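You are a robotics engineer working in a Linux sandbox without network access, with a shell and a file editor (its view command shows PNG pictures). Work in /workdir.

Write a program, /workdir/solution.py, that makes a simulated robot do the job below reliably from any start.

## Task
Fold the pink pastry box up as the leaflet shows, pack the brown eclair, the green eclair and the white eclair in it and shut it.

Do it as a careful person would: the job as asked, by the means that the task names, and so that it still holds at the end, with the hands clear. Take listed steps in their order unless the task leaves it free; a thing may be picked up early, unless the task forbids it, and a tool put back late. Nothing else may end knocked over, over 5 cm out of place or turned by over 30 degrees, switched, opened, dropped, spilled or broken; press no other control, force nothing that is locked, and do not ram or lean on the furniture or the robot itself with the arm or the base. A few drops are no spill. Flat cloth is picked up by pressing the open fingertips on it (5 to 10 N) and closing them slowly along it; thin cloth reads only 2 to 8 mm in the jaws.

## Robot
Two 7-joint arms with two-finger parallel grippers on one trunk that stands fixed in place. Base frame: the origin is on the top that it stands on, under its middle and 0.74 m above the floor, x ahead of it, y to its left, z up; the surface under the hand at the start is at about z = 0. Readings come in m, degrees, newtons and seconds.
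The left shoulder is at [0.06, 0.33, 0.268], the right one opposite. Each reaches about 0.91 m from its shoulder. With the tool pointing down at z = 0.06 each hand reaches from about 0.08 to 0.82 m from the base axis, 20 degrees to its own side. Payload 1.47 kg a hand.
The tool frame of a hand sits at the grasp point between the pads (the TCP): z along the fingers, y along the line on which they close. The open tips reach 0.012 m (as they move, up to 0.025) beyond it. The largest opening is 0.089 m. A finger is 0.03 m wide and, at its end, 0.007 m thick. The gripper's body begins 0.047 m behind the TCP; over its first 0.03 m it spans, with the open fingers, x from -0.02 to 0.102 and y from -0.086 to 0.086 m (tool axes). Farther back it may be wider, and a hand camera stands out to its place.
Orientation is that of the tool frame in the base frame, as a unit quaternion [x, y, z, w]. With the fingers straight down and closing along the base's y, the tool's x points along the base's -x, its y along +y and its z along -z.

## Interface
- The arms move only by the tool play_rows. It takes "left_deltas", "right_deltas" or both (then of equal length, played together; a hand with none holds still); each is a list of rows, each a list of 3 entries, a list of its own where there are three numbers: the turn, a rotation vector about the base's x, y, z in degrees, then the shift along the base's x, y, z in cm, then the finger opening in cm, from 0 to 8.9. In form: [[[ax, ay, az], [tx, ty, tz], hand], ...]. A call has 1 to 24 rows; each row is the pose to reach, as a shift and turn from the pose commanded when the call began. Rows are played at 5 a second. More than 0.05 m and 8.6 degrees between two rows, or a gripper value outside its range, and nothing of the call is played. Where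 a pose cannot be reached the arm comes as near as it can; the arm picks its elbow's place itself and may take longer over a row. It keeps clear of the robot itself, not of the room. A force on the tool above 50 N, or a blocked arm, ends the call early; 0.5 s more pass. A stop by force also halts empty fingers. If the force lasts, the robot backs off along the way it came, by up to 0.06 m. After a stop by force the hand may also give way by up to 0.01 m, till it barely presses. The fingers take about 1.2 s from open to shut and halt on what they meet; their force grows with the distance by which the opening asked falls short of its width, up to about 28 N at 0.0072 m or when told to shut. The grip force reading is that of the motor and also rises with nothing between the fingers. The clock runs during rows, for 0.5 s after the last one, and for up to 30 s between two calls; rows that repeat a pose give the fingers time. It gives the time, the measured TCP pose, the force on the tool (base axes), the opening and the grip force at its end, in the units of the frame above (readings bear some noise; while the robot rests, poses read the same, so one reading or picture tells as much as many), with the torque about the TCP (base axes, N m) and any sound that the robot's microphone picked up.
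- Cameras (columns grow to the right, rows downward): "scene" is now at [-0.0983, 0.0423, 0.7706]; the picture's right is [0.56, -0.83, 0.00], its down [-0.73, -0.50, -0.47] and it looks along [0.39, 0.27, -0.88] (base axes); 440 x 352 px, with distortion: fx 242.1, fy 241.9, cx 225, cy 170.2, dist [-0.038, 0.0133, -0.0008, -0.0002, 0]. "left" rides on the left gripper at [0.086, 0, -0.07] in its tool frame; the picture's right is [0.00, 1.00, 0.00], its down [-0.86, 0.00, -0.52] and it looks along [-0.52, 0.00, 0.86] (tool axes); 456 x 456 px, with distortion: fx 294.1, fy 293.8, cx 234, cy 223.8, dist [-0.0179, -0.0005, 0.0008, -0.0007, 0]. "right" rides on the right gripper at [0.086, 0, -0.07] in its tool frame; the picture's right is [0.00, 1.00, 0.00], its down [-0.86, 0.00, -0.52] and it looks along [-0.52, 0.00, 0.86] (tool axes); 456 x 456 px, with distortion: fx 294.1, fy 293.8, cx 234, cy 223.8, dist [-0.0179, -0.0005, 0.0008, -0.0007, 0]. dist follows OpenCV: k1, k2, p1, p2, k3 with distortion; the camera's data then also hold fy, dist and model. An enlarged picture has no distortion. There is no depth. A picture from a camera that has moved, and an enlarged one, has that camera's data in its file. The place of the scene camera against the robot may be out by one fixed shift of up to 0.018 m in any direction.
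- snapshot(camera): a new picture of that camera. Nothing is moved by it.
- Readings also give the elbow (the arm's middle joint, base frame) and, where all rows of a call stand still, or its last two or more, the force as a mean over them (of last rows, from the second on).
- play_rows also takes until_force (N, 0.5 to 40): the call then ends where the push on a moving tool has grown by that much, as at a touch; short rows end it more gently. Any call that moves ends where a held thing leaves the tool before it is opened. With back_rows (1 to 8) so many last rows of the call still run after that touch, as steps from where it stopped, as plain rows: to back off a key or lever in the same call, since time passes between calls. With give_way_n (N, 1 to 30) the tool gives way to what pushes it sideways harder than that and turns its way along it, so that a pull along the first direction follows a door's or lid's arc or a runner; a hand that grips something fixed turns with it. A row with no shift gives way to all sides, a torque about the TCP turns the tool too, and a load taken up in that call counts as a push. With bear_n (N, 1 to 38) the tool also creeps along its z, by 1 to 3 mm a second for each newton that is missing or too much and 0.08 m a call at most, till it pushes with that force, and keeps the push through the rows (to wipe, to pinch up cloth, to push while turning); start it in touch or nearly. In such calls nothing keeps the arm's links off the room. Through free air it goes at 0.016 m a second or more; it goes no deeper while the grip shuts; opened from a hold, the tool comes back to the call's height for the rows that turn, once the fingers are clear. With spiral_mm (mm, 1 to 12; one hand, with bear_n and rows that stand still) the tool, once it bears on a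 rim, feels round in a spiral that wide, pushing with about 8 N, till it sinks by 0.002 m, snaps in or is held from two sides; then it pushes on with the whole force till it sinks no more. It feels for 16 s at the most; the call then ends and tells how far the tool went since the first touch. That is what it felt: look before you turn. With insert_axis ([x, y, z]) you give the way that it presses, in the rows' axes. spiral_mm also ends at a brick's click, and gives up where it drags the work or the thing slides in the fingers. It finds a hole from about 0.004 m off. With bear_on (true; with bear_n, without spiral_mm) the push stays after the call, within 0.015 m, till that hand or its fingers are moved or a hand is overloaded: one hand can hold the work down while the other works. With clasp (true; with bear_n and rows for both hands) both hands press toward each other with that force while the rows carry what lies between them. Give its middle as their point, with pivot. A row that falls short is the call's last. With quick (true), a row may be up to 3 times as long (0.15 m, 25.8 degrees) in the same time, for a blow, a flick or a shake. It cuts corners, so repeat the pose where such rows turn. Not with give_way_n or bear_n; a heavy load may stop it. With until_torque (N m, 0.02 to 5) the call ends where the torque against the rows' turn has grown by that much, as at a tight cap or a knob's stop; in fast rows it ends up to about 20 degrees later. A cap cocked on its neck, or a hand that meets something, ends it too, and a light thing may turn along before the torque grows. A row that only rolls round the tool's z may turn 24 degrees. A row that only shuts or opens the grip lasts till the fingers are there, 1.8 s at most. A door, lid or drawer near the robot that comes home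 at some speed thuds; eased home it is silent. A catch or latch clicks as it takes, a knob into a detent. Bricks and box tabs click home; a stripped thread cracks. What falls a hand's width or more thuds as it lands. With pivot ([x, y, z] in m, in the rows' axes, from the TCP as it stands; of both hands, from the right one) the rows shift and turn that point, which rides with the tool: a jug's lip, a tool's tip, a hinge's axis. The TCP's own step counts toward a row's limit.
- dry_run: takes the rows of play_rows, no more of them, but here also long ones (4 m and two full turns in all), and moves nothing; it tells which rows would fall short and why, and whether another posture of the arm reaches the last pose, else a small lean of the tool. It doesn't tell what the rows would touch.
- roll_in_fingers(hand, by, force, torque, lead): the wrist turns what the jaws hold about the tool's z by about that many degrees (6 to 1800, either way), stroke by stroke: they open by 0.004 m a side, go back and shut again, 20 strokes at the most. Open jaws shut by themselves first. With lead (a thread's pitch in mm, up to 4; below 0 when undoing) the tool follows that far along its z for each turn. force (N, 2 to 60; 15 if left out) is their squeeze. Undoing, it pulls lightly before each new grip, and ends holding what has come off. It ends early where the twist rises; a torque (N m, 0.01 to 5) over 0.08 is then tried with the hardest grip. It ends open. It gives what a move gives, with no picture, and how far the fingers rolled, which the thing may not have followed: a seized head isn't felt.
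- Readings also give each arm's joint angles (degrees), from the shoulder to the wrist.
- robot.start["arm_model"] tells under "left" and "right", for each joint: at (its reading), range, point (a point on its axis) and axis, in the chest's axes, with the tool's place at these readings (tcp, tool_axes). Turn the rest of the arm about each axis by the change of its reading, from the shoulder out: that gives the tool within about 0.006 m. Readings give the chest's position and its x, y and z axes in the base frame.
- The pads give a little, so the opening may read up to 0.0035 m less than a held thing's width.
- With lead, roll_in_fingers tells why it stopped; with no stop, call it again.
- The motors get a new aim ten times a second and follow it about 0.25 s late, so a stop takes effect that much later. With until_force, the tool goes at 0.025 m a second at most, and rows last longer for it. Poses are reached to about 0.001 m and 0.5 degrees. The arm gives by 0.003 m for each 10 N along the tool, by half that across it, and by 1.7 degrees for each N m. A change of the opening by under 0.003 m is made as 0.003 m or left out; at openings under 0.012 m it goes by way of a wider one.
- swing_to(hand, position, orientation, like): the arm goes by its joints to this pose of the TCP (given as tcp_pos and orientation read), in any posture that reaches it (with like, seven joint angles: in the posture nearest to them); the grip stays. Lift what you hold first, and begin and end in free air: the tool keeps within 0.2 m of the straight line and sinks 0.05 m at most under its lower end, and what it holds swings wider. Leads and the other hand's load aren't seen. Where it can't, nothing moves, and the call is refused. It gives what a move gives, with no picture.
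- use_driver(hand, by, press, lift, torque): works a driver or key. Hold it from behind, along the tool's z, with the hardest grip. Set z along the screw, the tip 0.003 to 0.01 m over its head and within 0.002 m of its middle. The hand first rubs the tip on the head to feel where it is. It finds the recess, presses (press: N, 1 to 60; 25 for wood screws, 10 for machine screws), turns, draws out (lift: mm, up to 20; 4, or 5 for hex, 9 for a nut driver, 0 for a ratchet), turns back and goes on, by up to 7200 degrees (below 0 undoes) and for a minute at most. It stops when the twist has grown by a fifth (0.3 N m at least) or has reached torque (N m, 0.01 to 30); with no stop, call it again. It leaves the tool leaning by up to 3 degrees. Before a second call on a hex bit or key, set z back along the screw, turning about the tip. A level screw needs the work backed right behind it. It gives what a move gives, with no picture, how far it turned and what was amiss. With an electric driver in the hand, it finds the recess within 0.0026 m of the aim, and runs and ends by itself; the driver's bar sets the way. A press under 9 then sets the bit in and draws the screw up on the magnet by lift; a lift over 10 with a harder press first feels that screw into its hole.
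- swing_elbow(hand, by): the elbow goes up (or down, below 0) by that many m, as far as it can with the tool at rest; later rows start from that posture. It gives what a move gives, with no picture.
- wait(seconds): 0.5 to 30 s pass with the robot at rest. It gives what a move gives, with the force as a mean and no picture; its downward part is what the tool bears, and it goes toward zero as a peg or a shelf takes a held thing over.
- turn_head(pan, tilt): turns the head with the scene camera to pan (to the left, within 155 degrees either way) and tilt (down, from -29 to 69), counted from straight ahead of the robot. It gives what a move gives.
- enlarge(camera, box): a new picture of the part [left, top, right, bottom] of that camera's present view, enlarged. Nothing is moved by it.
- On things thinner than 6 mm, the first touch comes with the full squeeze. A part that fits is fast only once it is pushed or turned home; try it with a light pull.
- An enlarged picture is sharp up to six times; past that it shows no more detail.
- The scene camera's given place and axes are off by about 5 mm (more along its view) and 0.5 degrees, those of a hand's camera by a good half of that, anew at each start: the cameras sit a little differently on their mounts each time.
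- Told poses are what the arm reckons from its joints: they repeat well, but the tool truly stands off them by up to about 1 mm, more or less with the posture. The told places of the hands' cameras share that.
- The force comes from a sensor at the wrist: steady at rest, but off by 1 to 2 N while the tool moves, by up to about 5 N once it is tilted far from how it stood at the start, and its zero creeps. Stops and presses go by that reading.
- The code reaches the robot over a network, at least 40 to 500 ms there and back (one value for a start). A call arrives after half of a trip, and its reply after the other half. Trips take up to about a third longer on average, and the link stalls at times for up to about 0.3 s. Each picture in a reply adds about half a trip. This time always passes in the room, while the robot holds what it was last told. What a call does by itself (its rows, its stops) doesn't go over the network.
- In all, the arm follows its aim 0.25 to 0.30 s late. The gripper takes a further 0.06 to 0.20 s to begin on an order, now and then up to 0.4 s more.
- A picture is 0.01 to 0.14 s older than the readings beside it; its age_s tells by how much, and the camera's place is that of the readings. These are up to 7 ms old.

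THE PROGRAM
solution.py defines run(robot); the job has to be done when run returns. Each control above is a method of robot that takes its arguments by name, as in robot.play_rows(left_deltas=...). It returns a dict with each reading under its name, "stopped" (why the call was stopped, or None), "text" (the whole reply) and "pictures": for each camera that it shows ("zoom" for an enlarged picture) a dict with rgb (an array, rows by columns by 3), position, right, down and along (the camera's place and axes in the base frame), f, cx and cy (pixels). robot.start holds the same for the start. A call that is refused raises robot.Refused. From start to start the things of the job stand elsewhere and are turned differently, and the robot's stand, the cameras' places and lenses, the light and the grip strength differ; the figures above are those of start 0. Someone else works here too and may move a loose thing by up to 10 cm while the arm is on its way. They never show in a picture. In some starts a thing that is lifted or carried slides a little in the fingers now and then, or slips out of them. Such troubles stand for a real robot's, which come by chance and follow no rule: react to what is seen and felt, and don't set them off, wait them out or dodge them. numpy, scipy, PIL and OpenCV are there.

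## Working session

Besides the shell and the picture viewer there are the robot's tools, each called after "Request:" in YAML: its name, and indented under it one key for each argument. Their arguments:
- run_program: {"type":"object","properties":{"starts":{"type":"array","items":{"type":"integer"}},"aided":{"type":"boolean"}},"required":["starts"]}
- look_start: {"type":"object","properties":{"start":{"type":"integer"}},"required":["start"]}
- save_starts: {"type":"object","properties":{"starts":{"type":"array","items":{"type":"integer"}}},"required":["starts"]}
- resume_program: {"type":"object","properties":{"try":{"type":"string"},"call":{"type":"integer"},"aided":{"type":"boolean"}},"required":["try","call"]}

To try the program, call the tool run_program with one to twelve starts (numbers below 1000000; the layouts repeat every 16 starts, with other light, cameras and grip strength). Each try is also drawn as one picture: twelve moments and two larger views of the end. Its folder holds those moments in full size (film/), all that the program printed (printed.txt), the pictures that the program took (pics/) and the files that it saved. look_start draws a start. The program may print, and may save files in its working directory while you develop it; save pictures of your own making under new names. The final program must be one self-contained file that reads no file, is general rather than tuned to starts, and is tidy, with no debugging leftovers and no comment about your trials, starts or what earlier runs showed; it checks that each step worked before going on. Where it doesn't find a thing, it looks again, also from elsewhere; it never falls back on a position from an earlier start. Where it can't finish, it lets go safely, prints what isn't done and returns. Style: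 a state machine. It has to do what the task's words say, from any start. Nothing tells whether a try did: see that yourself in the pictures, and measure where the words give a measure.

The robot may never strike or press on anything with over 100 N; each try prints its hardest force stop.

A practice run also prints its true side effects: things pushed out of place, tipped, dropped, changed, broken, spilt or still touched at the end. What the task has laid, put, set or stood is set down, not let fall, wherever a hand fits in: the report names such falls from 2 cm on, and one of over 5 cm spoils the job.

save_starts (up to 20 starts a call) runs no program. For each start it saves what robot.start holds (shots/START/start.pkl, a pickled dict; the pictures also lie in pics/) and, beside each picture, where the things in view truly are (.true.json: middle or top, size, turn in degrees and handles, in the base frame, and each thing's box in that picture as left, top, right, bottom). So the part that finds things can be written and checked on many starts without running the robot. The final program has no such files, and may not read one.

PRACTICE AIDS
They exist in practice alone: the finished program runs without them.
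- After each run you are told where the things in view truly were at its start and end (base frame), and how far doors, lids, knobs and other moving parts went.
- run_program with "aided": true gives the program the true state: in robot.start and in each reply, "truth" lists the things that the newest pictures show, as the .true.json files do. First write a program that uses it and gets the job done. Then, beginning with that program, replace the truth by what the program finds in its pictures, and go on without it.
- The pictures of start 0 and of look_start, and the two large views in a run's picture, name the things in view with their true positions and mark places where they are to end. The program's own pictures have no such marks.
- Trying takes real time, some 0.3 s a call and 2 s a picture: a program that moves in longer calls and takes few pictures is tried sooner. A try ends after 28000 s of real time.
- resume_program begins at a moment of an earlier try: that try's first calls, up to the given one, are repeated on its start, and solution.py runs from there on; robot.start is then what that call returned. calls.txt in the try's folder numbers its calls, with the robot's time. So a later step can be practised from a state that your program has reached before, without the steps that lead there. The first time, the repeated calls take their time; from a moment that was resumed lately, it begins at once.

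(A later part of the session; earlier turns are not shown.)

```bash
cd /workdir && cat src/c_rig.py src/d_plan.py
```

```text
TOUCHED = "as much as was asked"
PARTED = "held thing left the tool"


class Rig:
    """The robot's calls in terms of absolute poses; keeps the newest readings."""

    def __init__(self, robot):
        self.robot = robot
        self.reading = robot.start
        self.aim = {hand: self.pose(hand) for hand in HANDS}
        self.gap = {hand: float(np.clip(self.opening(hand), 0, 0.089)) for hand in HANDS}
        self.heard = ""
        self.carrying = False

    def pose(self, hand):
        return (np.array(self.reading[hand + "_tcp_pos"]),
                Rotation.from_quat(self.reading[hand + "_orientation"]).as_matrix())

    def joints(self, hand):
        return np.array(self.reading[hand + "_joint angles"], float)

    def force(self, hand):
        return np.array(self.reading.get(hand + "_mean force", self.reading[hand + "_force"]))

    def opening(self, hand):
        return self.reading[hand + "_finger_gap"]

    def spheres(self, hand):
        return Postures(hand, self.joints(hand)).spheres(self.gap[hand])[0]

    def give(self, hand):
        return Postures(hand, self.joints(hand)).give()[0]

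    def call(self, name, **arguments):
        """Makes a call; gives the reason if it was stopped."""
        try:
            self.reading = getattr(self.robot, name)(**arguments)
        except self.robot.Refused as refusal:
            raise Trouble(f"{name} was refused: {refusal}")
        self.heard += self.reading["text"]
        stopped = self.reading["stopped"] or ""
        if stopped:
            self.aim = {hand: self.pose(hand) for hand in HANDS}
            if TOUCHED not in stopped and (PARTED not in stopped or self.carrying):
                raise Trouble(stopped)
        return stopped

    def play(self, hand, poses, gap=None, **options):
        """Plays poses as rows; tells whether a touch ended them."""
        left = list(zip(poses, np.broadcast_to(self.gap[hand] if gap is None else gap, len(poses))))
        while left:
            part, (point, tool) = left[:24], self.aim[hand]
            rows = [[Rotation.from_matrix(t @ tool.T).as_rotvec(degrees=True).tolist(),
                     ((p - point) * 100).tolist(), float(g * 100)] for (p, t), g in part]
            self.gap[hand] = float(part[-1][1])
            stopped = self.call("play_rows", **{hand + "_deltas": rows}, **options)
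            if TOUCHED in stopped:
                return True
            if stopped:
                row = re.search(r"row (\d+)", stopped)
                left = left[max((int(row[1]) if row else len(part)) - 2, 0):]
                continue
            left, self.aim[hand] = left[24:], part[-1][0]
            if hand + " hand out of reach" in self.reading["text"]:
                self.aim[hand] = self.pose(hand)
                raise Trouble(f"the {hand} hand fell short")
        return False

    def through(self, hand, points, tool=None, gap=None, step=0.02, rows=1, **options):
        """Goes along straight lines through the points, `step` m a row at most."""
        point, old = self.aim[hand]
        tool = old if tool is None else tool
        poses = []
        for goal in np.reshape(points, (-1, 3)):
            twist = Rotation.from_matrix(tool @ old.T).as_rotvec()
            n = int(max(rows, np.ceil(length(goal - point) / step), np.ceil(np.degrees(length(twist)) / 7)))
            poses += [(point + (goal - point) * k / n, Rotation.from_rotvec(twist * k / n).as_matrix() @ old)
                      for k in range(1, n + 1)]
            point, old = goal, tool
        return self.play(hand, poses, gap, **options)

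    def shift(self, hand, by, **options):
        return self.through(hand, self.aim[hand][0] + by, **options)

    def grip(self, hand, gap):
        if abs(gap - self.gap[hand]) > 1e-4:
            self.shift(hand, 0 * Z, gap=gap)

    def swing(self, hand, joints):
        arm = Postures(hand, joints)
        self.call("swing_to", hand=hand, position=arm.tcp[0].tolist(), like=[float(q) for q in joints],
                  orientation=Rotation.from_matrix(arm.tool[0]).as_quat().tolist())
        self.aim[hand] = (arm.tcp[0], arm.tool[0])


# ---------------------------------------------------------------- planning

LEAFLET = np.array([0.21, 0.0965, 0.265])    # half width, half depth, height
TRAY = np.array([0.105, 0.07, 0.032])
PILLAR_RADIUS = 0.06
POST = np.array([[0, 0, 0.02], [0.02, 0, 0.07], [-0.06, 0, 0.05]]
                + [[-0.03 - 0.07 * t, 0, 0.11 + 0.66 * t] for t in np.linspace(0, 1, 17)] + [[-0.12, 0, 0.8]])
POST_RADIUS = np.array([0.062, 0.055, 0.06] + [0.038] * 17 + [0.1])


class World:
    """What is known of the things on the table."""

    def __init__(self):
        self.box = self.leaflet = self.tray = self.table = None
        self.angles = dict.fromkeys(PANELS, 0.0)

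    def leaflet_distance(self, points):
        local = self.leaflet.to_local(points)
        face = (local + Y * LEAFLET[1]) @ unit([0, -LEAFLET[2], 2 * LEAFLET[1]])
        return np.maximum(block_distance(local, -LEAFLET, LEAFLET), face - 0.004)

    def tray_distance(self, points):
        return block_distance(self.tray.to_local(points), -TRAY, TRAY)

    def wall_distance(self, points):
        return 0.72 - np.abs(points[..., 1])

    def room_gap(self, hand, spheres):
        """Clearance of an arm from itself and from all but the box and the other arm."""
        centres = spheres[:, MOVING]
        near = np.minimum(self.leaflet_distance(centres), self.tray_distance(centres))
        pillar = block_distance(centres, SHOULDER[OTHER[hand]] * [1, 1, 0], SHOULDER[OTHER[hand]]) - PILLAR_RADIUS
        near = np.minimum(np.minimum(near, pillar), self.wall_distance(centres))
        return np.min([
            (near - RADIUS[MOVING]).min(1),
            (spheres[:, 4:-4, 2] - RADIUS[4:-4]).min(1),
            hull_gap(centres, RADIUS[MOVING], POST, POST_RADIUS),
            hull_gap(spheres[:, LINK <= 2], RADIUS[LINK <= 2], spheres[:, LINK >= 5], RADIUS[LINK >= 5]),
            hull_gap(spheres[:, (LINK == 3) | (LINK == 4)], RADIUS[(LINK == 3) | (LINK == 4)],
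                     spheres[:, LINK == 7], RADIUS[LINK == 7])], 0)


def card_gap(box, frames, spheres, part):
    """Clearance of a part of the hand from the panels of the box."""
    local = box.to_local(spheres[:, part])
    return np.min([(block_distance((local - shift) @ axes, PANELS[name].low, PANELS[name].high)
                    - RADIUS[part]).min(1) for name, (axes, shift) in frames.items()], 0)


class Way:
    """One way for a hand to do its share of a step: TCP points in the box frame, from free air."""

    def __init__(self, points, tool, gap, cost=0.0, **details):
        self.points = np.array(points)
        self.tools = np.broadcast_to(tool, (len(points), 3, 3))
        self.tool = self.tools[0]
        self.gap = gap
        self.cost = cost
        self.__dict__.update(details)


class Choice:
    """A way together with the hand and the postures that carry it out."""

    def __init__(self, hand, way, joints, cost):
        self.hand, self.way, self.joints, self.cost = hand, way, joints, cost
        self.spheres = Postures(hand, joints).spheres(way.gap)


def tightness(gap, wanted=0.03):
    return 3 * np.maximum(1 - gap / wanted, 0) ** 2


def choices(world, box, angles, hand, now, ways, most=40, worked=()):
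    """The best postures in which one arm can go the ways, with the box at the given place."""
    points = box.to_base([way.points for way in ways])
    tools = box.axes @ np.array([way.tools for way in ways])
    frames = {name: frame for name, frame in panel_frames(angles).items() if name not in worked}
    joints, which = solve_postures(hand, points[:, 0], tools[:, 0])
    cost = np.array([way.cost for way in ways])[which] + length((joints - now) * [1, 1, 1, 1, 1, 1, 0.6]) / 250
    track, worst = joints[:, None], np.zeros(len(joints))
    for k in range(points.shape[1]):
        good = np.ones(len(joints), bool)
        if k and len(joints):
            joints, good = follow(hand, joints, points[which, k], tools[which, k])
            track = np.concatenate([track, joints[:, None]], 1)
        if not len(joints):
            return []
        arm = Postures(hand, joints)
        spheres = arm.spheres(ways[0].gap)
        gap = world.room_gap(hand, spheres)
        jac = arm.jacobian() * np.array([1, 1, 1, 0.25, 0.25, 0.25])[:, None]
        agility = np.sqrt(np.abs(np.linalg.eigvalsh(jac @ transposed(jac))[:, 0]))
        good &= (gap > 0.008) & (joint_margin(joints) > 8) & (agility > 0.025)
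        good &= card_gap(box, frames, spheres, PALM) > 0.001
        worst = np.maximum(worst, tightness(gap) + tightness(joint_margin(joints), 25) + tightness(agility, 0.07)
                           + 2 * np.maximum(0.5 - arm.elbow[:, 2], 0))
        joints, which, cost, track, worst = (a[good] for a in (joints, which, cost, track, worst))
    kept = []
    for i in np.argsort(cost + worst):
        if all(which[i] != which[j] or np.abs(track[i, 0] - track[j, 0]).max() > 40 for j in kept):
            kept.append(i)
            if len(kept) == most:
                break
    return [Choice(hand, ways[which[i]], track[i], cost[i] + worst[i]) for i in kept]


def best_team(workers, holders):
    """The cheapest pair of choices that keep clear of each other, and its cost."""
    best = (np.inf, None)
    if holders:
        held = np.array([holder.spheres[:, MOVING] for holder in holders])
        costs = np.array([holder.cost for holder in holders])
        for worker in workers:
            if worker.cost + costs[0] > best[0]:
                break
            work, r = worker.spheres[:, MOVING], RADIUS[MOVING]
            gap = np.min([hull_gap(held[:, -1], r, spheres, r) for spheres in work]
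                         + [hull_gap(held[:, 0], r, work[k], r) for k in (0, -1)], 0)
            total = np.where(gap > 0.008, worker.cost + costs + tightness(gap), np.inf)
            if total.min() < best[0]:
                best = (total.min(), [worker, holders[total.argmin()]])
    return best


class Route:
    """Finds a way by the joints for one arm while the other stands still."""

    def __init__(self, world, hand, gap, other_spheres, start, goal):
        self.world, self.hand, self.gap, self.other = world, hand, gap, other_spheres
        self.frames = panel_frames(world.angles)
        self.ends = np.array([start, goal])
        self.end_gaps = self.clearance(self.ends)

    def clearance(self, joints):
        spheres = Postures(self.hand, joints).spheres(self.gap)
        return np.min([self.world.room_gap(self.hand, spheres),
                       hull_gap(spheres[:, MOVING], RADIUS[MOVING], self.other, RADIUS),
                       card_gap(self.world.box, self.frames, spheres, LINK >= 6),
                       spheres[:, FINGERS, 2].min(1) - 0.02], 0)

    def free_part(self, a, b):
        """The postures from a toward b up to the first tight one, and whether that is all."""
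        joints = np.linspace(a, b, int(np.abs(b - a).max() / 2.5) + 2)
        away = np.abs(joints[:, None] - self.ends).max(-1)
        wanted = np.minimum((self.end_gaps - 0.003 + away * 0.0003).min(1), 0.025)
        tight = np.nonzero(self.clearance(joints) < wanted)[0]
        return (joints[:tight[0]], False) if len(tight) else (joints, True)

    def find(self, rounds=300):
        start, goal = self.ends
        if self.free_part(start, goal)[1]:
            return [start, goal]
        random = np.random.default_rng(0)
        trees = [[[start]], [[goal]]]
        for n in range(rounds):
            target = start + (goal - start) * random.uniform(0, 1, 7) + random.normal(0, 15 + n / 6, 7)
            target = np.clip(target - random.uniform(0, 30) * np.eye(7)[3], JOINT_LOW + 8, JOINT_HIGH - 8)
            halves = {}
            for side in (n % 2, 1 - n % 2):
                branch = min(trees[side], key=lambda path: length(path[-1] - target))
                part, whole = self.free_part(branch[-1], target)
                if len(part) < 4 and not whole:
                    break
                target = part[-1 if whole else -2]
                halves[side] = branch + [target]
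                trees[side].append(halves[side])
            if len(halves) == 2 and whole:
                return self.shortened(halves[0] + halves[1][-2::-1], random)
        return None

    def shortened(self, path, random):
        for _ in range(40):
            if len(path) == 2:
                break
            i = random.integers(1, len(path) - 1)
            nearer = path[i] + ((path[i - 1] + path[i + 1]) / 2 - path[i]) * random.uniform(0, 1, 7) ** 2
            if self.free_part(path[i - 1], path[i + 1])[1]:
                del path[i]
            elif self.free_part(path[i - 1], nearer)[1] and self.free_part(nearer, path[i + 1])[1]:
                path[i] = nearer
        return path


def rest_postures(hand, now):
    """Postures that take an arm up and out of the other's way, the nearest first."""
    found = [np.array([swivel, lean, 0, bend, 0, 180 - lean - bend, np.clip(now[6], -150, 150)])
             for swivel in (0, -20, 20) for lean, bend in ((-25, 120), (-10, 100))]
    return sorted(found, key=lambda joints: length(joints - now))


def travel(rig, world, goals):
    """Brings one or both arms to the given postures, one after the other."""
    def routes(legs):
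        at, found = {hand: rig.joints(hand) for hand in HANDS}, []
        for hand, goal in legs:
            other = Postures(OTHER[hand], at[OTHER[hand]]).spheres(rig.gap[OTHER[hand]])[0]
            found.append(Route(world, hand, rig.gap[hand], other, at[hand], goal))
            at[hand] = goal
        if min(route.end_gaps[1] for route in found) < 0.003:
            return None
        paths = list(itertools.takewhile(bool, (route.find() for route in found)))
        return paths if len(paths) == len(legs) else None

    orders = [list(order) for order in itertools.permutations(goals.items())]
    orders += [[(OTHER[order[0][0]], rest)] + order for order in orders
               for rest in rest_postures(OTHER[order[0][0]], rig.joints(OTHER[order[0][0]]))]
    for legs in orders:
        paths = routes(legs)
        if paths:
            for (hand, _), path in zip(legs, paths):
                for a, b in zip(path, path[1:]):
                    for joints in np.linspace(a, b, int(np.abs((b - a) * [1, 1, 1, 1, 1, 1, 0.5]).max() / 50) + 2)[1:]:
                        rig.swing(hand, joints)
            return
    raise Trouble("no free way for the arms")
```

```bash
cd /workdir && cat src/f_fold.py
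```

```text
# ---------------------------------------------------------------- holding and folding

ABOVE_WALLS = 0.075
EDGE_PUSH = 19


def standing_on(spots, tool, gap):
    """The TCP that puts the lowest part of the fingertips on a spot."""
    corners = np.array([(x * FINGER_HALF_WIDTH, y * (gap / 2 + FINGER_THICKNESS), tip_reach(gap))
                        for x in (-1, 1) for y in (-1, 1)]) @ tool.T
    return np.asarray(spots) - corners[corners[:, 2] < corners[:, 2].min() + 1e-4].mean(0)


class Crease:
    """A panel's crease in the box frame, with the panel itself unfolded."""

    def __init__(self, name, angles):
        panel = PANELS[name]
        axes, shift = panel_frames(angles)[panel.parent]
        self.pivot = axes @ panel.pivot + shift
        self.outward, self.axis, self.up = axes @ panel.outward, axes @ panel.axis, axes @ Z

    def at(self, radius, degrees, behind=CARD / 2):
        """A point on the outer face of the panel folded that far."""
        c, s = np.cos(np.radians(degrees)), np.sin(np.radians(degrees))
        return self.pivot + self.outward * (radius * c + behind * s) + self.up * (radius * s - behind * c)


def touch_down(rig, hand, point):
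    """Lowers the hand to where it should touch; tells how much higher it did."""
    rig.through(hand, point + 0.005 * Z)
    if not rig.through(hand, point - 0.005 * Z, step=0.001, until_force=2):
        return 0
    return rig.aim[hand][0][2] - point[2]


def bear(rig, hand, push):
    """Pushes with a force and keeps pushing; gives how far the arm is strained by it."""
    strain = rig.give(hand) @ push
    rig.shift(hand, 0 * Z, rows=int(length(push) / 2.5), bear_n=float(push @ unit(strain)), bear_on=True,
              insert_axis=unit(strain).tolist())
    return strain


class Pressing:
    """Holds the box down with shut fingers on one of the spots, upright or leaning away from the work."""

    def __init__(self, spots, away, force):
        self.spots, self.away, self.force = spots, away, force

    def ways(self, angles):
        leans = [(0, 0)] + [(lean, self.away + t) for lean in (20, 35) for t in (-60, 0, 60)]
        ways = []
        for spot, (lean, toward), yaw in itertools.product(self.spots, leans, range(0, 360, 45)):
            tool = pointing_down(toward + yaw, lean, toward)
            point = standing_on([*spot, CARD][:3], tool, 0)
            ways.append(Way([point + tool[:, 2] * ABOVE_WALLS / tool[2, 2], point], tool, 0.0, lean / 100))
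        return ways

    def hold(self, rig, box, hand, way):
        touch_down(rig, hand, box.to_base(way.points[-1]))
        self.strain = bear(rig, hand, -self.force * (Z + 0.15 * heading(box.yaw + self.away)))

    def let_go(self, rig, box, hand, way):
        eased = rig.aim[hand][0] - self.strain
        rig.through(hand, [eased, eased + 0.015 * Z], rows=2)
        rig.aim[hand] = rig.pose(hand)
        rig.through(hand, box.to_base(way.points[0]))


class Squaring:
    """Presses both back ears down with open fingers, which draws the sides upright."""

    # finger gap and height of the tips, in mm
    STAGES = np.array([(88, 80), (88, 70), (88, 61), (75, 55), (62, 50), (54, 46), (54, 44), (54, 44)]) / 1000

    def ways(self, angles):
        ways = []
        for yaw, lean in itertools.product((90, 270), (0, 10, 20)):
            tool = pointing_down(yaw, lean, 90)
            path = np.array([[0, 0.079, z] - tool[:, 2] * tip_reach(gap) for gap, z in self.STAGES])
            ways.append(Way(path[[0, -1]], tool, self.STAGES[0, 0], lean / 50, path=path))
        return ways

    def hold(self, rig, box, hand, way):
        rig.play(hand, [(point, box.axes @ way.tool) for point in box.to_base(way.path)], self.STAGES[:, 0])
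        peek(rig,'squared')

    def let_go(self, rig, box, hand, way):
        rig.through(hand, box.to_base(way.points[0]), step=0.008)


class Raising:
    """Lifts a flat panel by friction on its cut edge, then folds it past upright so that it stays."""

    def __init__(self, name, over, alongs, press=0):
        self.name, self.over, self.alongs, self.press = name, over, alongs, press
        self.crease = Crease(name, {})
        self.reach = PANELS[name].depth
        self.radius = self.reach - 0.006

    def ways(self, angles):
        crease, ways = self.crease, []
        out = bearing(crease.outward)
        for along, yaw, lean in itertools.product(self.alongs, (0, 180), (0, -20, 20)):
            tool = pointing_down(out + yaw, lean, out + 90)
            offset = standing_on(crease.outward * FINGER_HALF_WIDTH, tool, 0) + crease.axis * along
            start = crease.at(self.reach + 0.01, 0)
            end = crease.at(self.reach + 0.01, self.over * 0.47)
            spots = [start + ABOVE_WALLS * Z, start, crease.at(self.radius, 45), crease.at(self.radius, 90),
                     crease.at(self.radius, self.over), end + 0.025 * Z]
            ways.append(Way(spots + offset, tool, 0.0, abs(lean) / 60, offset=offset))
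        return ways

    def feel_edge(self, rig, box, hand, way):
        """Touches the table and the edge; gives the map from card points to TCP points."""
        error = Z * (touch_down(rig, hand, box.to_base(way.points[1])) - 0.0002)
        edge, outward = box.to_base(self.crease.at(self.reach, 0) + way.offset) + error, box.axes @ self.crease.outward
        if rig.through(hand, edge - 0.006 * outward, box.axes @ way.tool, step=0.001, until_force=2.5):
            error = error + outward * ((rig.aim[hand][0] - edge) @ outward)
        log('   edge error',error*1e3)
        return lambda points: box.to_base(points + way.offset) + error

    def squeezed_arc(self, rig, box, hand, crease, reach, push=EDGE_PUSH):
        """The first 48 degrees of the edge's way, with the push that makes it follow."""
        give = box.axes.T @ rig.give(hand) @ box.axes
        return [crease.at(reach, a) + give @ (push * (crease.at(0, a) - crease.at(1, a)) - Z * (a == 0))
                for a in (0, 0, 0, 5, 12, 21, 30, 39, 48)]

    def do(self, rig, box, hand, way):
        place = self.feel_edge(rig, box, hand, way)
        path = self.squeezed_arc(rig, box, hand, self.crease, self.reach)
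        path += [self.crease.at(self.radius - 0.002 * (a < 70 or a > 125), a) for a in (*np.linspace(57, self.over, 12), self.over)]
        if self.press:
            give = box.axes.T @ rig.give(hand) @ box.axes
            push = give @ (self.crease.at(0, self.over, 0) - self.crease.at(0, self.over, self.press))
            path += [path[-1] + push * share for share in (0.4, 0.8, 1, 1)]
        rig.through(hand, place(path))
        peek(rig,'over')
        self.withdraw(rig, box, hand, way, place)

    def withdraw(self, rig, box, hand, way, place):
        path = [self.crease.at(self.radius, a) for a in np.linspace(self.over, self.over * 0.47, 6)[1:]]
        path.append(self.crease.at(self.reach + 0.01, self.over * 0.47))
        rig.through(hand, [*place(path), box.to_base(way.points[-1])])


class RaisingFront(Raising):
    """The front wall hangs behind two more creases: its edge is first bent off the table."""

    def __init__(self):
        super().__init__("front wall", 103, (0,))
        self.reach, self.radius = 0.108, 0.089

    def do(self, rig, box, hand, way):
        place = self.feel_edge(rig, box, hand, way)
        top = Crease("wall top", {})
        top.pivot = top.pivot - 0.0035 * Y
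        path = self.squeezed_arc(rig, box, hand, top, 0.0525)
        path += [top.at(0.045, 56), top.at(0.045, 56), top.at(0.07, 45), top.at(0.062, 2), top.at(0.062, 2)]
        rig.through(hand, place(path))
        peek(rig,'bent')
        lift = [self.crease.at(0.102, a) - 0.012 * Z for a in np.linspace(8, 80, 12)]
        curl = [Y * y + Z * z for y, z in ((-0.055, 0.09), (-0.04, 0.087), (-0.028, 0.078), (-0.024, 0.067))]
        rig.through(hand, place(lift + curl + curl[-1:]), step=0.008)
        peek(rig,'over')
        rig.through(hand, place(curl[::-1] + [Y * -0.115 + Z * 0.085, Y * -0.115 + Z * 0.12]))


def lid_point(back, lid, radius=0.1275):
    """A point on the middle line of the lid's outer face."""
    axes, shift = panel_frames({"back wall": back, "lid": lid})["lid"]
    return axes @ (PANELS["lid"].pivot + radius * Y - CARD / 2 * Z) + shift


class RaisingBack(Raising):
    """Raises the back wall by the far end of the lid."""

    def __init__(self):
        super().__init__("back wall", 105, (0,))
        self.reach, self.radius = 0.18, 0.165

    def do(self, rig, box, hand, way):
        place = self.feel_edge(rig, box, hand, way)
        rig.through(hand, place(self.squeezed_arc(rig, box, hand, self.crease, self.reach - 0.001, 10)), step=0.012)
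        peek(rig,'48')
        rig.through(hand, place([self.crease.at(self.radius, a) for a in (*np.linspace(57, self.over, 8), self.over)]))
        peek(rig,'over')
        self.withdraw(rig, box, hand, way, place)


class Shutting:
    """Pushes the lid over from behind and presses it home."""

    name = "lid"
    # angles of the back wall and the lid, and where on the lid the finger bears
    STAGES = [(30, 0, 0.145), (35, 0, 0.115), (60, 3, 0.115), (85, 8, 0.115), (90, 25, 0.11), (90, 45, 0.1),
              (87, 60, 0.09), (84, 73, 0.085), (84, 82, 0.085), (88, 85, 0.085), (90, 90, 0.087), (90, 93, 0.089)]

    def ways(self, angles):
        ways = []
        for yaw in (90, 270):
            tool = pointing_down(yaw)
            path = standing_on(np.array([lid_point(*stage) for stage in self.STAGES]) + FINGER_HALF_WIDTH * Y, tool, 0)
            ways.append(Way([path[0] + 0.08 * Z, *path[[0, 3, 6, -1]], path[-1] + 0.04 * Z], tool, 0.0, path=path))
        return ways

    def do(self, rig, box, hand, way):
        for k,p in enumerate(way.path):
            rig.through(hand, box.to_base(p), step=0.012)
            if k>3: peek(rig,k)
        rig.through(hand, box.to_base(way.points[-1]), step=0.008)


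class Sweeping:
    """Swings an ear of a raised side inward with an upright finger."""

    def __init__(self, name, over=135):
        self.name, self.over = name, over

    def path(self, angles, tool, degrees):
        panel = PANELS[self.name]
        hinge = Crease(panel.parent, {}).at(0.028, angles[panel.parent]) * X + panel.pivot * Y + 0.012 * Z
        inward = -PANELS[panel.parent].outward
        points = []
        for a in np.radians(degrees):
            ahead = inward * np.cos(a) - panel.outward * np.sin(a)
            girth = np.abs(ahead @ tool[:, :2]) @ [FINGER_HALF_WIDTH, 0.01]
            points.append(hinge + 0.036 * (panel.outward * np.cos(a) + inward * np.sin(a)) - ahead * girth)
        return np.array(points) - tool[:, 2] * tip_reach(0)

    def ways(self, angles):
        ways = []
        for yaw in range(0, 360, 30):
            tool = pointing_down(yaw)
            path = self.path(angles, tool, [angles[self.name] - 30, 50, self.over, 65])
            lift = (ABOVE_WALLS - 0.005) * Z
            ways.append(Way([path[0] + lift, *path, path[-1] + lift], tool, 0.0))
        return ways

    def do(self, rig, box, hand, way, angles):
        sweep = [*np.linspace(angles[self.name] - 30, self.over, 12), self.over, 110, 90, 65]
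        rig.through(hand, box.to_base([*self.path(angles, way.tool, sweep), way.points[-1]]), step=0.025)


class Rolling:
    """Rolls the inner wall over the ears, then takes the double wall between the fingers."""

    name = "inner wall"
    # y of the inner pad, finger gap and height of the tips, in mm
    STAGES = np.array([(-145, 0, 120), (-145, 0, 80), (-120, 0, 84), (-87, 0, 96), (-67, 0, 96), (-49, 0, 92),
                       (-42, 0, 85), (-41, 0, 74), (-40, 0, 60), (-37, 45, 60), (-38, 37, 48), (-43, 29, 36),
                       (-49, 22, 28), (-55, 16, 22), (-62, 8, 22), (-62, 8, 22)]) / 1000

    def ways(self, angles):
        y, gap, z = self.STAGES.T
        ways = []
        for yaw, x in ((0, 0.035), (180, -0.035)):
            path = np.stack([x + 0 * y, y - gap / 2, z + tip_reach(gap)], 1)
            ways.append(Way(path[[0, 1, 5, -1]], pointing_down(yaw), 0.0, path=path))
        return ways

    def do(self, rig, box, hand, way):
        stages = np.column_stack([way.path, self.STAGES[:, 1]])
        rows = np.vstack([np.linspace(a, b, int(length(b - a) / 0.007) + 2)[1:] for a, b in zip(stages, stages[1:])])
        rig.play(hand, [(point, box.axes @ way.tool) for point in box.to_base(rows[:, :3])], rows[:, 3])
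        peek(rig,f'pinched {rig.opening(hand)}')

    def let_go(self, rig, box, hand, way):
        rig.grip(hand, 0.03)
        peek(rig,'open')
        rig.shift(hand, 0.06 * Z)


class Seating:
    """Presses on top of the double wall till its tabs click into the floor."""

    def ways(self, angles):
        ways = []
        for x, lean, off, yaw in itertools.product((-0.064, 0.064), (25, 38), (0, 25), range(0, 360, 90)):
            toward = off if x > 0 else 180 - off
            tool = pointing_down(toward + yaw, lean, toward)
            point = standing_on([x, -0.064, 0.055], tool, 0)
            ways.append(Way([point + 0.03 * Z, point], tool, 0.0, (lean + off) / 100))
        return ways

    def do(self, rig, box, hand, way):
        point = box.to_base(way.points[-1])
        rig.through(hand, point + 0.008 * Z)
        rig.through(hand, [point - rig.give(hand) @ Z * 36] * 2, step=0.003)
        rig.through(hand, [point, box.to_base(way.points[0])])
```

```bash
cd /workdir && cat dev/h.py dev/t3.py dev/t6.py dry.py build.sh last.sh
```

```text
import time, pickle
LOG=open('log.txt','w')
def log(*a):
    print(*a,file=LOG); LOG.flush()
np.set_printoptions(precision=4,suppress=True,linewidth=200)
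_call=Rig.call
DATA=[];SEEN={}
def _logged(self,name,**kw):
    try: return _call(self,name,**kw)
    finally:
        for k,v in self.reading.items():
            if k not in ('truth','pictures','text','stopped','time_s') and not k.startswith(('left_','right_','chest','head')) and not any(w in k for w in('joints allow','stopped in row')): log('  NOTE',k,':',str(v)[:200])
Rig.call=_logged
def short(n): return ''.join(w[0] for w in n.split())
def truth(rig,world,tag='',cams=('scene',),place=True,zoom=None):
    th={}
    for c in cams:
        r=rig.robot.snapshot(camera=c) if zoom is None else rig.robot.enlarge(camera=c,box=zoom)
        for t in r['truth']: th[t['name']]=t
    A,B=[],[]
    for n,p in PANELS.items():
        t=th.get('pink pastry box '+n)
        if t:
            world.angles[n]=t['now']
    fr=panel_frames(world.angles)
    for n,p in PANELS.items():
        t=th.get('pink pastry box '+n)
        if t:
            ax,sh=fr[p.parent]; pv=p.pivot.copy()
            if 'ear' in n: pv[0]=np.sign(pv[0])*.1025
            A.append((ax@pv+sh)[:2]);B.append(t['pivot'][:2])
    b=th.get('pink pastry box')
    if b: A.append([0,0]);B.append(b['centre'][:2])
    if len(A)>=3 and place:
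        A=np.array(A)@[1,1j];B=np.array(B)@[1,1j]
        w=((B-B.mean())*(A-A.mean()).conj()).sum();w/=abs(w);o=B.mean()-w*A.mean()
        world.box=Place(o.real,o.imag,np.degrees(np.angle(w)))
    log(tag,'t',round(rig.reading['time_s'],1),*(world.box.origin[:2]*1e3).round().astype(int),round(world.box.yaw,1),*(['tilt',b['tilt']] if b and b['tilt'] else []),{short(n):round(a) for n,a in world.angles.items() if abs(a-SEEN.get(n,0))>.9 and 'pink pastry box '+n in th},'FL',*rig.force('left').round().astype(int),'FR',*rig.force('right').round().astype(int))
    SEEN.update({n:a for n,a in world.angles.items() if abs(a-SEEN.get(n,0))>.9 and 'pink pastry box '+n in th})
    return th
def world1():
    w=World();w.box=Place(.2043,-.1293,-19.7);w.leaflet=Place(-.13,-.284,89);w.tray=Place(.095,-.48,-177);return w
def plan_team(rig,world,work,holds,worked,angles=None,only=None):
    t=time.time();best=(np.inf,None)
    for h in only or HANDS:
        W=choices(world,world.box,angles or world.angles,h,rig.joints(h),work,worked=worked)
        H=choices(world,world.box,angles or world.angles,OTHER[h],rig.joints(OTHER[h]),holds,150) if W else []
        c=best_team(W,H);log('  plan',h,len(W),len(H),round(c[0],2))
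        if c[0]<best[0]: best=c
    if best[1] is None: raise Trouble('no team')
    for c in best[1]: log('  ',c.hand,c.joints[0].round(),'z',c.way.tool[:,2].round(2),'x',c.way.tool[:,0].round(2),round(c.cost,2),round(time.time()-t,1))
    return best[1]
def go(rig,world,team):
    for c in team: rig.grip(c.hand,c.way.gap)
    travel(rig,world,{c.hand:c.joints[0] for c in team})
def st(rig,h,tag=''):
    log(tag,h,'t',rig.reading['time_s'],'err',((rig.pose(h)[0]-rig.aim[h][0])*1e3).round(1),'F',rig.force(h),'gap',rig.opening(h))
def carry(rig,w,side,goal):
    s=np.sign(PANELS[side].pivot[0]);best=None;gap=.05
    for h in HANDS:
        ways=[]
        for yaw in (90,270):
            tool=pointing_down(yaw);p=np.array([s*.0785,.0,.028+tip_reach(0)]);pts=[p+[s*.007,0,.05],p];tools=[tool,tool]
            n=int(abs(goal.yaw-w.box.yaw)/20)+4
            for k in np.linspace(0,1,n)[1:]:
                b=w.box.moved(*((goal.origin-w.box.origin)[:2]*k),(goal.yaw-w.box.yaw)*k)
                pts.append(w.box.to_local(b.to_base(p)));tools.append(w.box.axes.T@b.axes@tool)
            ways.append(Way(pts,tools,gap))
        c=choices(w,w.box,{},h,rig.joints(h),ways)
        if c and (best is None or c[0].cost<best.cost): best=c[0]
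    h=best.hand;log('carry',h,best.joints[0].round(),best.cost)
    rig.grip(h,gap);travel(rig,w,{OTHER[h]:rest_postures(OTHER[h],rig.joints(OTHER[h]))[0],h:best.joints[0]})
    rig.through(h,w.box.to_base(best.way.points[0]-.05*Z));rig.through(h,w.box.to_base(best.way.points[1]),gap=.02);rig.grip(h,0);st(rig,h,'pinch')
    for p,t in zip(best.way.points[2:],best.way.tools[2:]): rig.through(h,w.box.to_base(p),w.box.axes@t,step=.015)
    st(rig,h,'carried');rig.grip(h,gap);rig.shift(h,.06*Z);w.box=goal
    travel(rig,w,{h:rest_postures(h,rig.joints(h))[0]})
def step(rig,w,fold,holder,**kw):
    team=plan_team(rig,w,fold.ways(w.angles),holder.ways(w.angles),[n for n in PANELS if 'lid' in n] if fold.name in('lid','back wall') else ('front wall','wall top','inner wall'))
    go(rig,w,team);wk,hd=team
    holder.hold(rig,w.box,hd.hand,hd.way);fold.do(rig,w.box,wk.hand,wk.way,**kw);holder.let_go(rig,w.box,hd.hand,hd.way)
    if hasattr(fold,'over'): w.angles[fold.name]=fold.over*.585-7
    truth(rig,w,fold.name,('scene',wk.hand))
def run(robot):
    try: main(robot)
    except Trouble as e:
        import traceback;log('TROUBLE',e,[f.name+':'+str(f.lineno) for f in traceback.extract_tb(e.__traceback__)][1:-2])
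def resume(robot,box,**angles):
    rig=Rig(robot);w=world1();w.box=box;rig.w=w
    for n in PANELS: w.angles[n]=angles.get(short(n),0)
    truth(rig,w,'resume',('scene','left','right'));return rig,w

def peek(rig,tag):
    import copy
    truth(rig,copy.deepcopy(rig.w),'   '+str(tag),('left','right'))

def roll(rig,w):
    R,Q,S=Rolling(),Squaring(),Seating();best=(np.inf,None);fw=('front wall','wall top','inner wall')
    for h in HANDS:
        o=OTHER[h]
        W=choices(w,w.box,w.angles,h,rig.joints(h),R.ways(w.angles),worked=fw)
        H=choices(w,w.box,w.angles,o,rig.joints(o),Q.ways(w.angles),150)
        P=choices(w,w.box,w.angles,o,rig.joints(o),S.ways(w.angles),200,worked=fw)
        for c in W:
            a=best_team([c],H);b=best_team([Choice(h,c.way,c.joints[-1:],0)],P)
            log('  plan',h,len(H),len(P),a[0],b[0])
            if a[0]+b[0]<best[0]: best=(a[0]+b[0],a[1]+b[1][1:])
    if best[1] is None: raise Trouble('no team')
    wk,hd,pr=best[1]
    for c in best[1]: log('  ',c.hand,c.joints[0].round(),'z',c.way.tool[:,2].round(2),'x',c.way.tool[:,0].round(2),round(c.cost,2))
    go(rig,w,[wk,hd]);Q.hold(rig,w.box,hd.hand,hd.way);R.do(rig,w.box,wk.hand,wk.way);Q.let_go(rig,w.box,hd.hand,hd.way)
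    w.angles.update({n:90 for n in fw+('left side','right side','left front ear','right front ear')})
    go(rig,w,[pr]);S.do(rig,w.box,pr.hand,pr.way);R.let_go(rig,w.box,wk.hand,wk.way)
    truth(rig,w,'rolled',('scene','left','right'))
def main(robot):
    rig,w=resume(robot,Place(.271,-.019,1.4),rs=89,ls=89,lfe=90,rfe=90,lbe=75,rbe=75,fw=90,iw=90,wt=90)
    step(rig,w,Raising('left lid wing',172,(.0145,),5),Pressing([(.03,.17),(.03,.22)],0,34))
    step(rig,w,Raising('right lid wing',172,(-.0145,),5),Pressing([(-.02,.17),(-.02,.22)],180,34))
    step(rig,w,Raising('lid flap',172,(0,),5),Pressing([(0,.14),(0,.16)],-90,34))
    step(rig,w,RaisingBack(),Pressing([(0,-.02),(0,0)],-90,30))
    step(rig,w,Shutting(),Pressing([(0,-.066,.055)],-90,20))
def main(robot):
    rig,w=resume(robot,Place(.273,-.02,0),rs=69)
    step(rig,w,Raising('left side',157,(-.045,0,.045),22),Pressing([(.04,-.04),(.04,.05)],0,34))
    step(rig,w,Raising('right side',157,(-.045,0,.045),22),Pressing([(-.04,-.04),(-.04,.05)],180,34))
    if 'truth' not in robot.start: w.angles['left side']=w.angles['right side']=85
    for n in ('left front ear','right front ear','left back ear','right back ear'):
        front='front' in n
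        step(rig,w,Sweeping(n,135),Pressing([(0,.2 if front else -.15)],90 if front else -90,12),angles=dict(w.angles))
        if 'truth' not in robot.start: w.angles[n]=75
    step(rig,w,RaisingFront(),Pressing([(-.03,.02),(.03,.02)],90,34))
    step(rig,w,Rolling(),Pressing([(0,.045),(0,.06)],90,20))
import sys,os;sys.path.insert(0,'/workdir');os.chdir('/tmp')
from fake import *
L=lib();R=Fake(L,int(sys.argv[1]));L.run(R);print(R.t,R.n)
#!/bin/bash
cd /workdir; cat src/*.py > /tmp/lib.py; cp /tmp/lib.py solution.py; for f in "$@"; do cat dev/$f.py >> solution.py; done; python3 -m py_compile solution.py
#!/bin/bash
cd /workdir; d=$(ls -d runs/* | tail -1); echo $d $(tail -1 $d/calls.txt); tr -d "':," < $d/log.txt | grep -v -e ' plan ' -e '] z \[' | cut -c1-${1:-300}
```

```bash
cd /workdir && cat fake.py util.py lay.py mont.py; ./build.sh h t3 && python3 dry.py 1; tail -8 /tmp/log.txt | cut -c1-200
```

```text
"""kinematic stand-in for the robot, and a sphere viewer"""
import sys,pickle,numpy as np,cv2,runpy,types
from scipy.spatial.transform import Rotation
def lib(path='/workdir/solution.py'):
    m=types.ModuleType('sol');exec(compile(open(path).read(),path,'exec'),m.__dict__);return m
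class Fake:
    class Refused(Exception): pass
    def __init__(s,L,start):
        s.L=L;s.start=pickle.load(open(f'/workdir/shots/{start}/start.pkl','rb'))
        s.q={h:np.array(s.start[h+'_joint angles'],float) for h in L.HANDS};s.g={h:.0889 for h in L.HANDS};s.t=0;s.n=0
    def reply(s,stopped=None):
        r={'stopped':stopped,'text':'','time_s':round(s.t,1),'truth':[]};s.n+=1
        for h in s.q:
            a=s.L.Postures(h,s.q[h]);r[h+'_tcp_pos']=a.tcp[0].tolist();r[h+'_orientation']=Rotation.from_matrix(a.tool[0]).as_quat().tolist()
            r[h+'_joint angles']=s.q[h].tolist();r[h+'_force']=[0,0,0];r[h+'_wrist_torque']=[0,0,0];r[h+'_finger_gap']=s.g[h];r[h+'_finger_force']=0
        return r
    def play_rows(s,until_force=None,**kw):
        for h in s.q:
            rows=kw.get(h+'_deltas')
            if not rows: continue
            a=s.L.Postures(h,s.q[h]);p,R=a.tcp[0],a.tool[0]
            if until_force: rows=rows[:max(1,len(rows)//2)]
            for rv,d,g in rows:
                s.q[h]=s.L.follow(h,s.q[h][None],(p+np.array(d)/100)[None],(Rotation.from_rotvec(rv,degrees=True).as_matrix()@R)[None])[0][0];s.g[h]=g/100;s.t+=.2
        s.t+=.7
        return s.reply('as much as was asked' if until_force else None)
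    def swing_to(s,hand,like,**kw):
        s.t+=.7+np.abs(s.q[hand]-like).max()/40;s.q[hand]=np.array(like);return s.reply()
    def turn_head(s,**kw): return s.reply()
    snapshot=enlarge=wait=turn_head
def draw(L,w,arms,box=None,angles=None,S=520):
    box=box or w.box;out=[]
    for R in (np.array([[0,-1,0],[-1,0,0],[0,0,-1.]]),np.array([[0,1,0],[.42,0,-.91],[-.91,0,-.42]])):
        im=np.full((S,S,3),255,np.uint8);k=S/1.1
        uv=lambda P:(((np.asarray(P)-[.2,0,.2*(R[0,1]>0)])@R.T)[...,:2]*k+S/2).astype(np.int32)
        for pl,h,c in((w.leaflet,L.LEAFLET,(0,160,0)),(w.tray,L.TRAY,(0,100,160))):
            cv2.polylines(im,[uv(pl.to_base(np.array([[1,1,0],[1,-1,0],[-1,-1,0],[-1,1,0]])*h))],True,c)
        cv2.polylines(im,[uv(w.leaflet.to_base(np.array([[1,1,1],[1,-1,0],[-1,-1,0],[-1,1,1]])*L.LEAFLET))],True,(0,160,0))
        if getattr(w,'table_outline',None) is not None: cv2.polylines(im,[uv(w.table_outline)],True,(0,0,0))
        for n,(ax,sh) in L.panel_frames(angles or w.angles).items():
            p=uv(box.to_base(L.PANELS[n].outline@ax.T+sh));cv2.fillPoly(im,[p],(190,170,240));cv2.polylines(im,[p],True,(60,40,120))
        items=[(c,r,(90,90,90)) for c,r in zip(L.POST,L.POST_RADIUS)]
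        for h,sp in arms: items+=[(c,r,(200,100,0) if h=='left' else (0,0,200)) for c,r in zip(sp,L.RADIUS)]
        for c,r,col in items: cv2.circle(im,tuple(map(int,uv(c))),int(r*k),col,1,cv2.LINE_AA)
        out.append(im)
    return np.hstack(out)
import json,glob,numpy as np,cv2
def load(f):
    p=json.load(open(f[:-4]+'.json'))
    p={k:(np.array(v) if isinstance(v,list) else v) for k,v in p.items()}
    p['rgb']=cv2.imread(f)[:,:,::-1].copy()
    return p
def project(p,P):
    d=P-p['position']
    z=d@p['along']; x=d@p['right']/z; y=d@p['down']/z
    if 'dist' in p:
        k1,k2,p1,p2,k3=p['dist']; r2=x*x+y*y; s=1+k1*r2+k2*r2*r2+k3*r2**3
        x,y=x*s+2*p1*x*y+p2*(r2+2*x*x), y*s+p1*(r2+2*y*y)+2*p2*x*y
    return np.stack([p['f']*x+p['cx'],p.get('fy',p['f'])*y+p['cy']],-1),z
def rectify(pics,o,ex,ey,xs,ys):
    X,Y=np.meshgrid(xs,ys)
    P=o+X[...,None]*ex+Y[...,None]*ey
    acc=np.zeros(X.shape+(3,));W=np.zeros(X.shape)
    for p in pics:
        uv,z=project(p,P); uv=uv.astype(np.float32)
        h,w=p['rgb'].shape[:2]
        wt=np.clip(np.minimum(np.minimum(uv[...,0],w-1-uv[...,0]),np.minimum(uv[...,1],h-1-uv[...,1])),0,50)*(z>0)
        acc+=cv2.remap(p['rgb'],uv[...,0],uv[...,1],cv2.INTER_CUBIC)*wt[...,None];W+=wt
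    return (acc/np.maximum(W,1e-9)[...,None]).astype(np.uint8)
import json,glob,os,sys,pickle
def things(s):
    seen={}
    for f in glob.glob(f'shots/{s}/pics/*.true.json'):
        for t in json.load(open(f))['things']:
            t.pop('box',None)
            seen[json.dumps(t)]=t
    return list(seen.values())
if __name__=='__main__':
  for s in sorted(map(int,os.listdir('shots')),key=lambda s:(s%16,s)):
    d=pickle.load(open(f'shots/{s}/start.pkl','rb'))
    print(s%16,s,*[(t['name'][-4:],t['centre'][:2],t['yaw']) for t in sorted(things(s),key=lambda t:t['name'],reverse=True) if t['name'] in ('pink pastry box','leaflet','eclair tray')],[t['size'] for t in things(s) if t['name']=='pink pastry box'])
import sys,cv2,numpy as np
def mont(fs,out,cols=3,scale=1.0):
    ims=[cv2.imread(f) if isinstance(f,str) else f for f in fs]
    h=max(i.shape[0] for i in ims);w=max(i.shape[1] for i in ims)
    rows=(len(ims)+cols-1)//cols
    M=np.zeros((rows*h,cols*w,3),np.uint8)
    for k,(i,f) in enumerate(zip(ims,fs)):
        r,c=divmod(k,cols)
        M[r*h:r*h+i.shape[0],c*w:c*w+i.shape[1]]=i
        if isinstance(f,str): cv2.putText(M,f.split('/')[-1][:-4],(c*w+3,r*h+14),0,0.5,(0,255,255),1)
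    if scale!=1: M=cv2.resize(M,None,fx=scale,fy=scale,interpolation=cv2.INTER_CUBIC if scale>1 else cv2.INTER_AREA)
    cv2.imwrite(out,M)
if __name__=='__main__':
    mont(sys.argv[4:],sys.argv[1],int(sys.argv[2]),float(sys.argv[3]))
137.50119940673125 89
   right [-54.  35.  96. 143. -21.  49. -92.] z [-0.3   0.17 -0.94] x [-0.81  0.47  0.34] 0.73 1.3
   edge error [-0.0488  1.9977  0.2544]
   48 t 128.5 271 -19 1.4 {} FL 0 0 0 FR 0 0 0
   over t 131.2 271 -19 1.4 {} FL 0 0 0 FR 0 0 0
back wall t 137.5 271 -19 1.4 {} FL 0 0 0 FR 0 0 0
  plan left 13 150 inf
  plan right 11 150 inf
TROUBLE no team ['main:1015']
```

Request:
resume_program:
  try: "040_start1"
  call: 157
  aided: true

```text
start 1: the program ran to its end; ended at 453 s after 93 calls; force stops 0; side effects: none; picture: runs/041_start1/film.png
truly, at the start (base frame, m): pink pastry box middle [0.204, -0.129, 0.002], turned -20.0 degrees; eclair middle [0.161, -0.476, 0.017], turned -180.0 degrees; pink pastry box inside top [0.205, -0.128, 0.003], turned -20.0 degrees; eclair middle [0.095, -0.48, 0.017], turned -177.0 degrees; eclair middle [0.029, -0.484, 0.017], turned -174.0 degrees; pink pastry box right back ear middle [0.332, -0.075, 0.002], turned to 0.0 degrees (shut 90.0, open 0.0); pink pastry box right lid wing middle [0.354, 0.016, 0.002], turned to 0.0 degrees (shut 90.0, open 0.0); pink pastry box right side middle [0.301, -0.164, 0.002], turned to -0.0 degrees (shut 90.0, open 0.0); pink pastry box lid middle [0.267, 0.044, 0.002], turned to 0.0 degrees (shut 90.0, open 0.0); pink pastry box back wall middle [0.236, -0.04, 0.002], turned to -0.0 degrees (shut 90.0, open 0.0); pink pastry box lid flap middle [0.296, 0.124, 0.002], turned to 0.0 degrees (shut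 90.0, open 0.0); pink pastry box right front ear middle [0.268, -0.253, 0.002], turned to -0.0 degrees (shut 90.0, open 0.0); eclair tray middle [0.095, -0.48, 0.005], turned -177.0 degrees; pink pastry box left lid wing middle [0.182, 0.078, 0.002], turned to 0.0 degrees (shut 90.0, open 0.0); pink pastry box front wall middle [0.172, -0.219, 0.002], turned to -0.0 degrees (shut 90.0, open 0.0); pink pastry box left back ear middle [0.14, -0.006, 0.002], turned to 0.0 degrees (shut 90.0, open 0.0)
truly, at the end (base frame, m): pink pastry box middle [0.271, -0.018, 0.002], turned 3.0 degrees; pink pastry box inside top [0.271, -0.017, 0.003], turned 3.0 degrees; eclair middle [0.029, -0.484, 0.017], turned -174.0 degrees; pink pastry box wall top middle [0.274, -0.084, 0.053], turned to 85.9 degrees (shut 90.0, open 0.0); pink pastry box inner wall middle [0.274, -0.081, 0.028], turned to 93.3 degrees (shut 90.0, open 0.0); pink pastry box front wall middle [0.274, -0.088, 0.027], turned to 89.4 degrees (shut 90.0, open 0.0); pink pastry box right side middle [0.348, -0.015, 0.027], turned to 89.0 degrees (shut 90.0, open 0.0); pink pastry box left front ear middle [0.226, -0.086, 0.028], turned to 89.6 degrees (shut 90.0, open 0.0); pink pastry box left side middle [0.194, -0.022, 0.027], turned to 88.9 degrees (shut 90.0, open 0.0); pink pastry box right back ear middle [0.317, 0.056, 0.028], turned to 76.0 degrees (shut 90.0, open 0.0); pink pastry box left back ear middle [0.218, 0.054, 0.028], turned to 72.2 degrees (shut 90.0, open 0.0); pink pastry box back wall middle [0.267, 0.076, 0.002], turned to -0.0 degrees (shut 90.0, open 0.0); pink pastry box lid flap middle [0.26, 0.225, 0.031], turned to 96.7 degrees (shut 90.0, open 0.0); pink pastry box right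 lid wing middle [0.332, 0.17, 0.025], turned to 96.1 degrees (shut 90.0, open 0.0); pink pastry box left lid wing middle [0.193, 0.164, 0.025], turned to 96.0 degrees (shut 90.0, open 0.0); pink pastry box lid middle [0.263, 0.166, 0.006], turned to 4.1 degrees (shut 90.0, open 0.0)
truly, parts that move: pink pastry box right back ear turns from 90 (shut) to 0 (open) degrees: 0 at the start, 0 to 78.1 on the way, 76 at the end; pink pastry box right lid wing turns from 90 (shut) to 0 (open) degrees: 0 at the start, 0 to 172 on the way, 96.1 at the end; pink pastry box right side turns from 90 (shut) to 0 (open) degrees: -0 at the start, -0 to 90.4 on the way, 89 at the end; pink pastry box lid turns from 90 (shut) to 0 (open) degrees: 0 at the start, -0.2 to 4.1 on the way, 4.1 at the end; pink pastry box back wall turns from 90 (shut) to 0 (open) degrees: -0 at the start, -0.8 to 1.6 on the way, -0 at the end; pink pastry box lid flap turns from 90 (shut) to 0 (open) degrees: 0 at the start, 0 to 172 on the way, 96.7 at the end; pink pastry box right front ear turns from 90 (shut) to 0 (open) degrees: -0 at the start, -0 to 90 on the way, 89.6 at the end; pink pastry box left lid wing turns from 90 (shut) to 0 (open) degrees: 0 at the start, 0 to 172 on the way, 96 at the end
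```

```bash
cd /workdir && ./last.sh
```

```text
runs/041_start1 250 452.4 s snapshot
resume t 273.8 271 -19 1.4 {fw 90 wt 86 iw 93 ls 89 lfe 90 lbe 71 rs 89 rfe 90 rbe 76} FL 2 0 2 FR 0 0 0
   edge error [-0.604  -0.0144 -0.2707]
   over t 305.8 274 -19 1.8 {llw 172} FL 9 0 29 FR -2 2 4
left lid wing t 312.2 272 -19 1.9 {llw 96} FL 2 0 1 FR 0 0 1
   edge error [ 0.4385  0.0146 -0.2   ]
   over t 342.7 271 -19 2.5 {lbe 72 rlw 172} FL 2 -2 5 FR -7 2 32
right lid wing t 349.1 272 -19 2.4 {rlw 96} FL 0 -1 -1 FR 0 0 0
   edge error [-0.0372  0.8795 -0.2707]
   over t 397.3 271 -20 2.4 {lf 172} FL 1 -9 30 FR -1 2 6
lid flap t 404.0 271 -18 2.5 {lf 97} FL -2 -2 -2 FR 0 0 0
   edge error [-0.0245  0.5547 -0.2586]
   48 t 441.0 271 -18 2.5 {l 4} FL 0 0 -1 FR 0 -1 28
   over t 444.4 271 -18 2.5 {} FL 0 0 -1 FR 0 -1 28
back wall t 451.8 271 -18 2.6 {} FL 0 0 -1 FR 0 0 0
TROUBLE no team [main1015]
```

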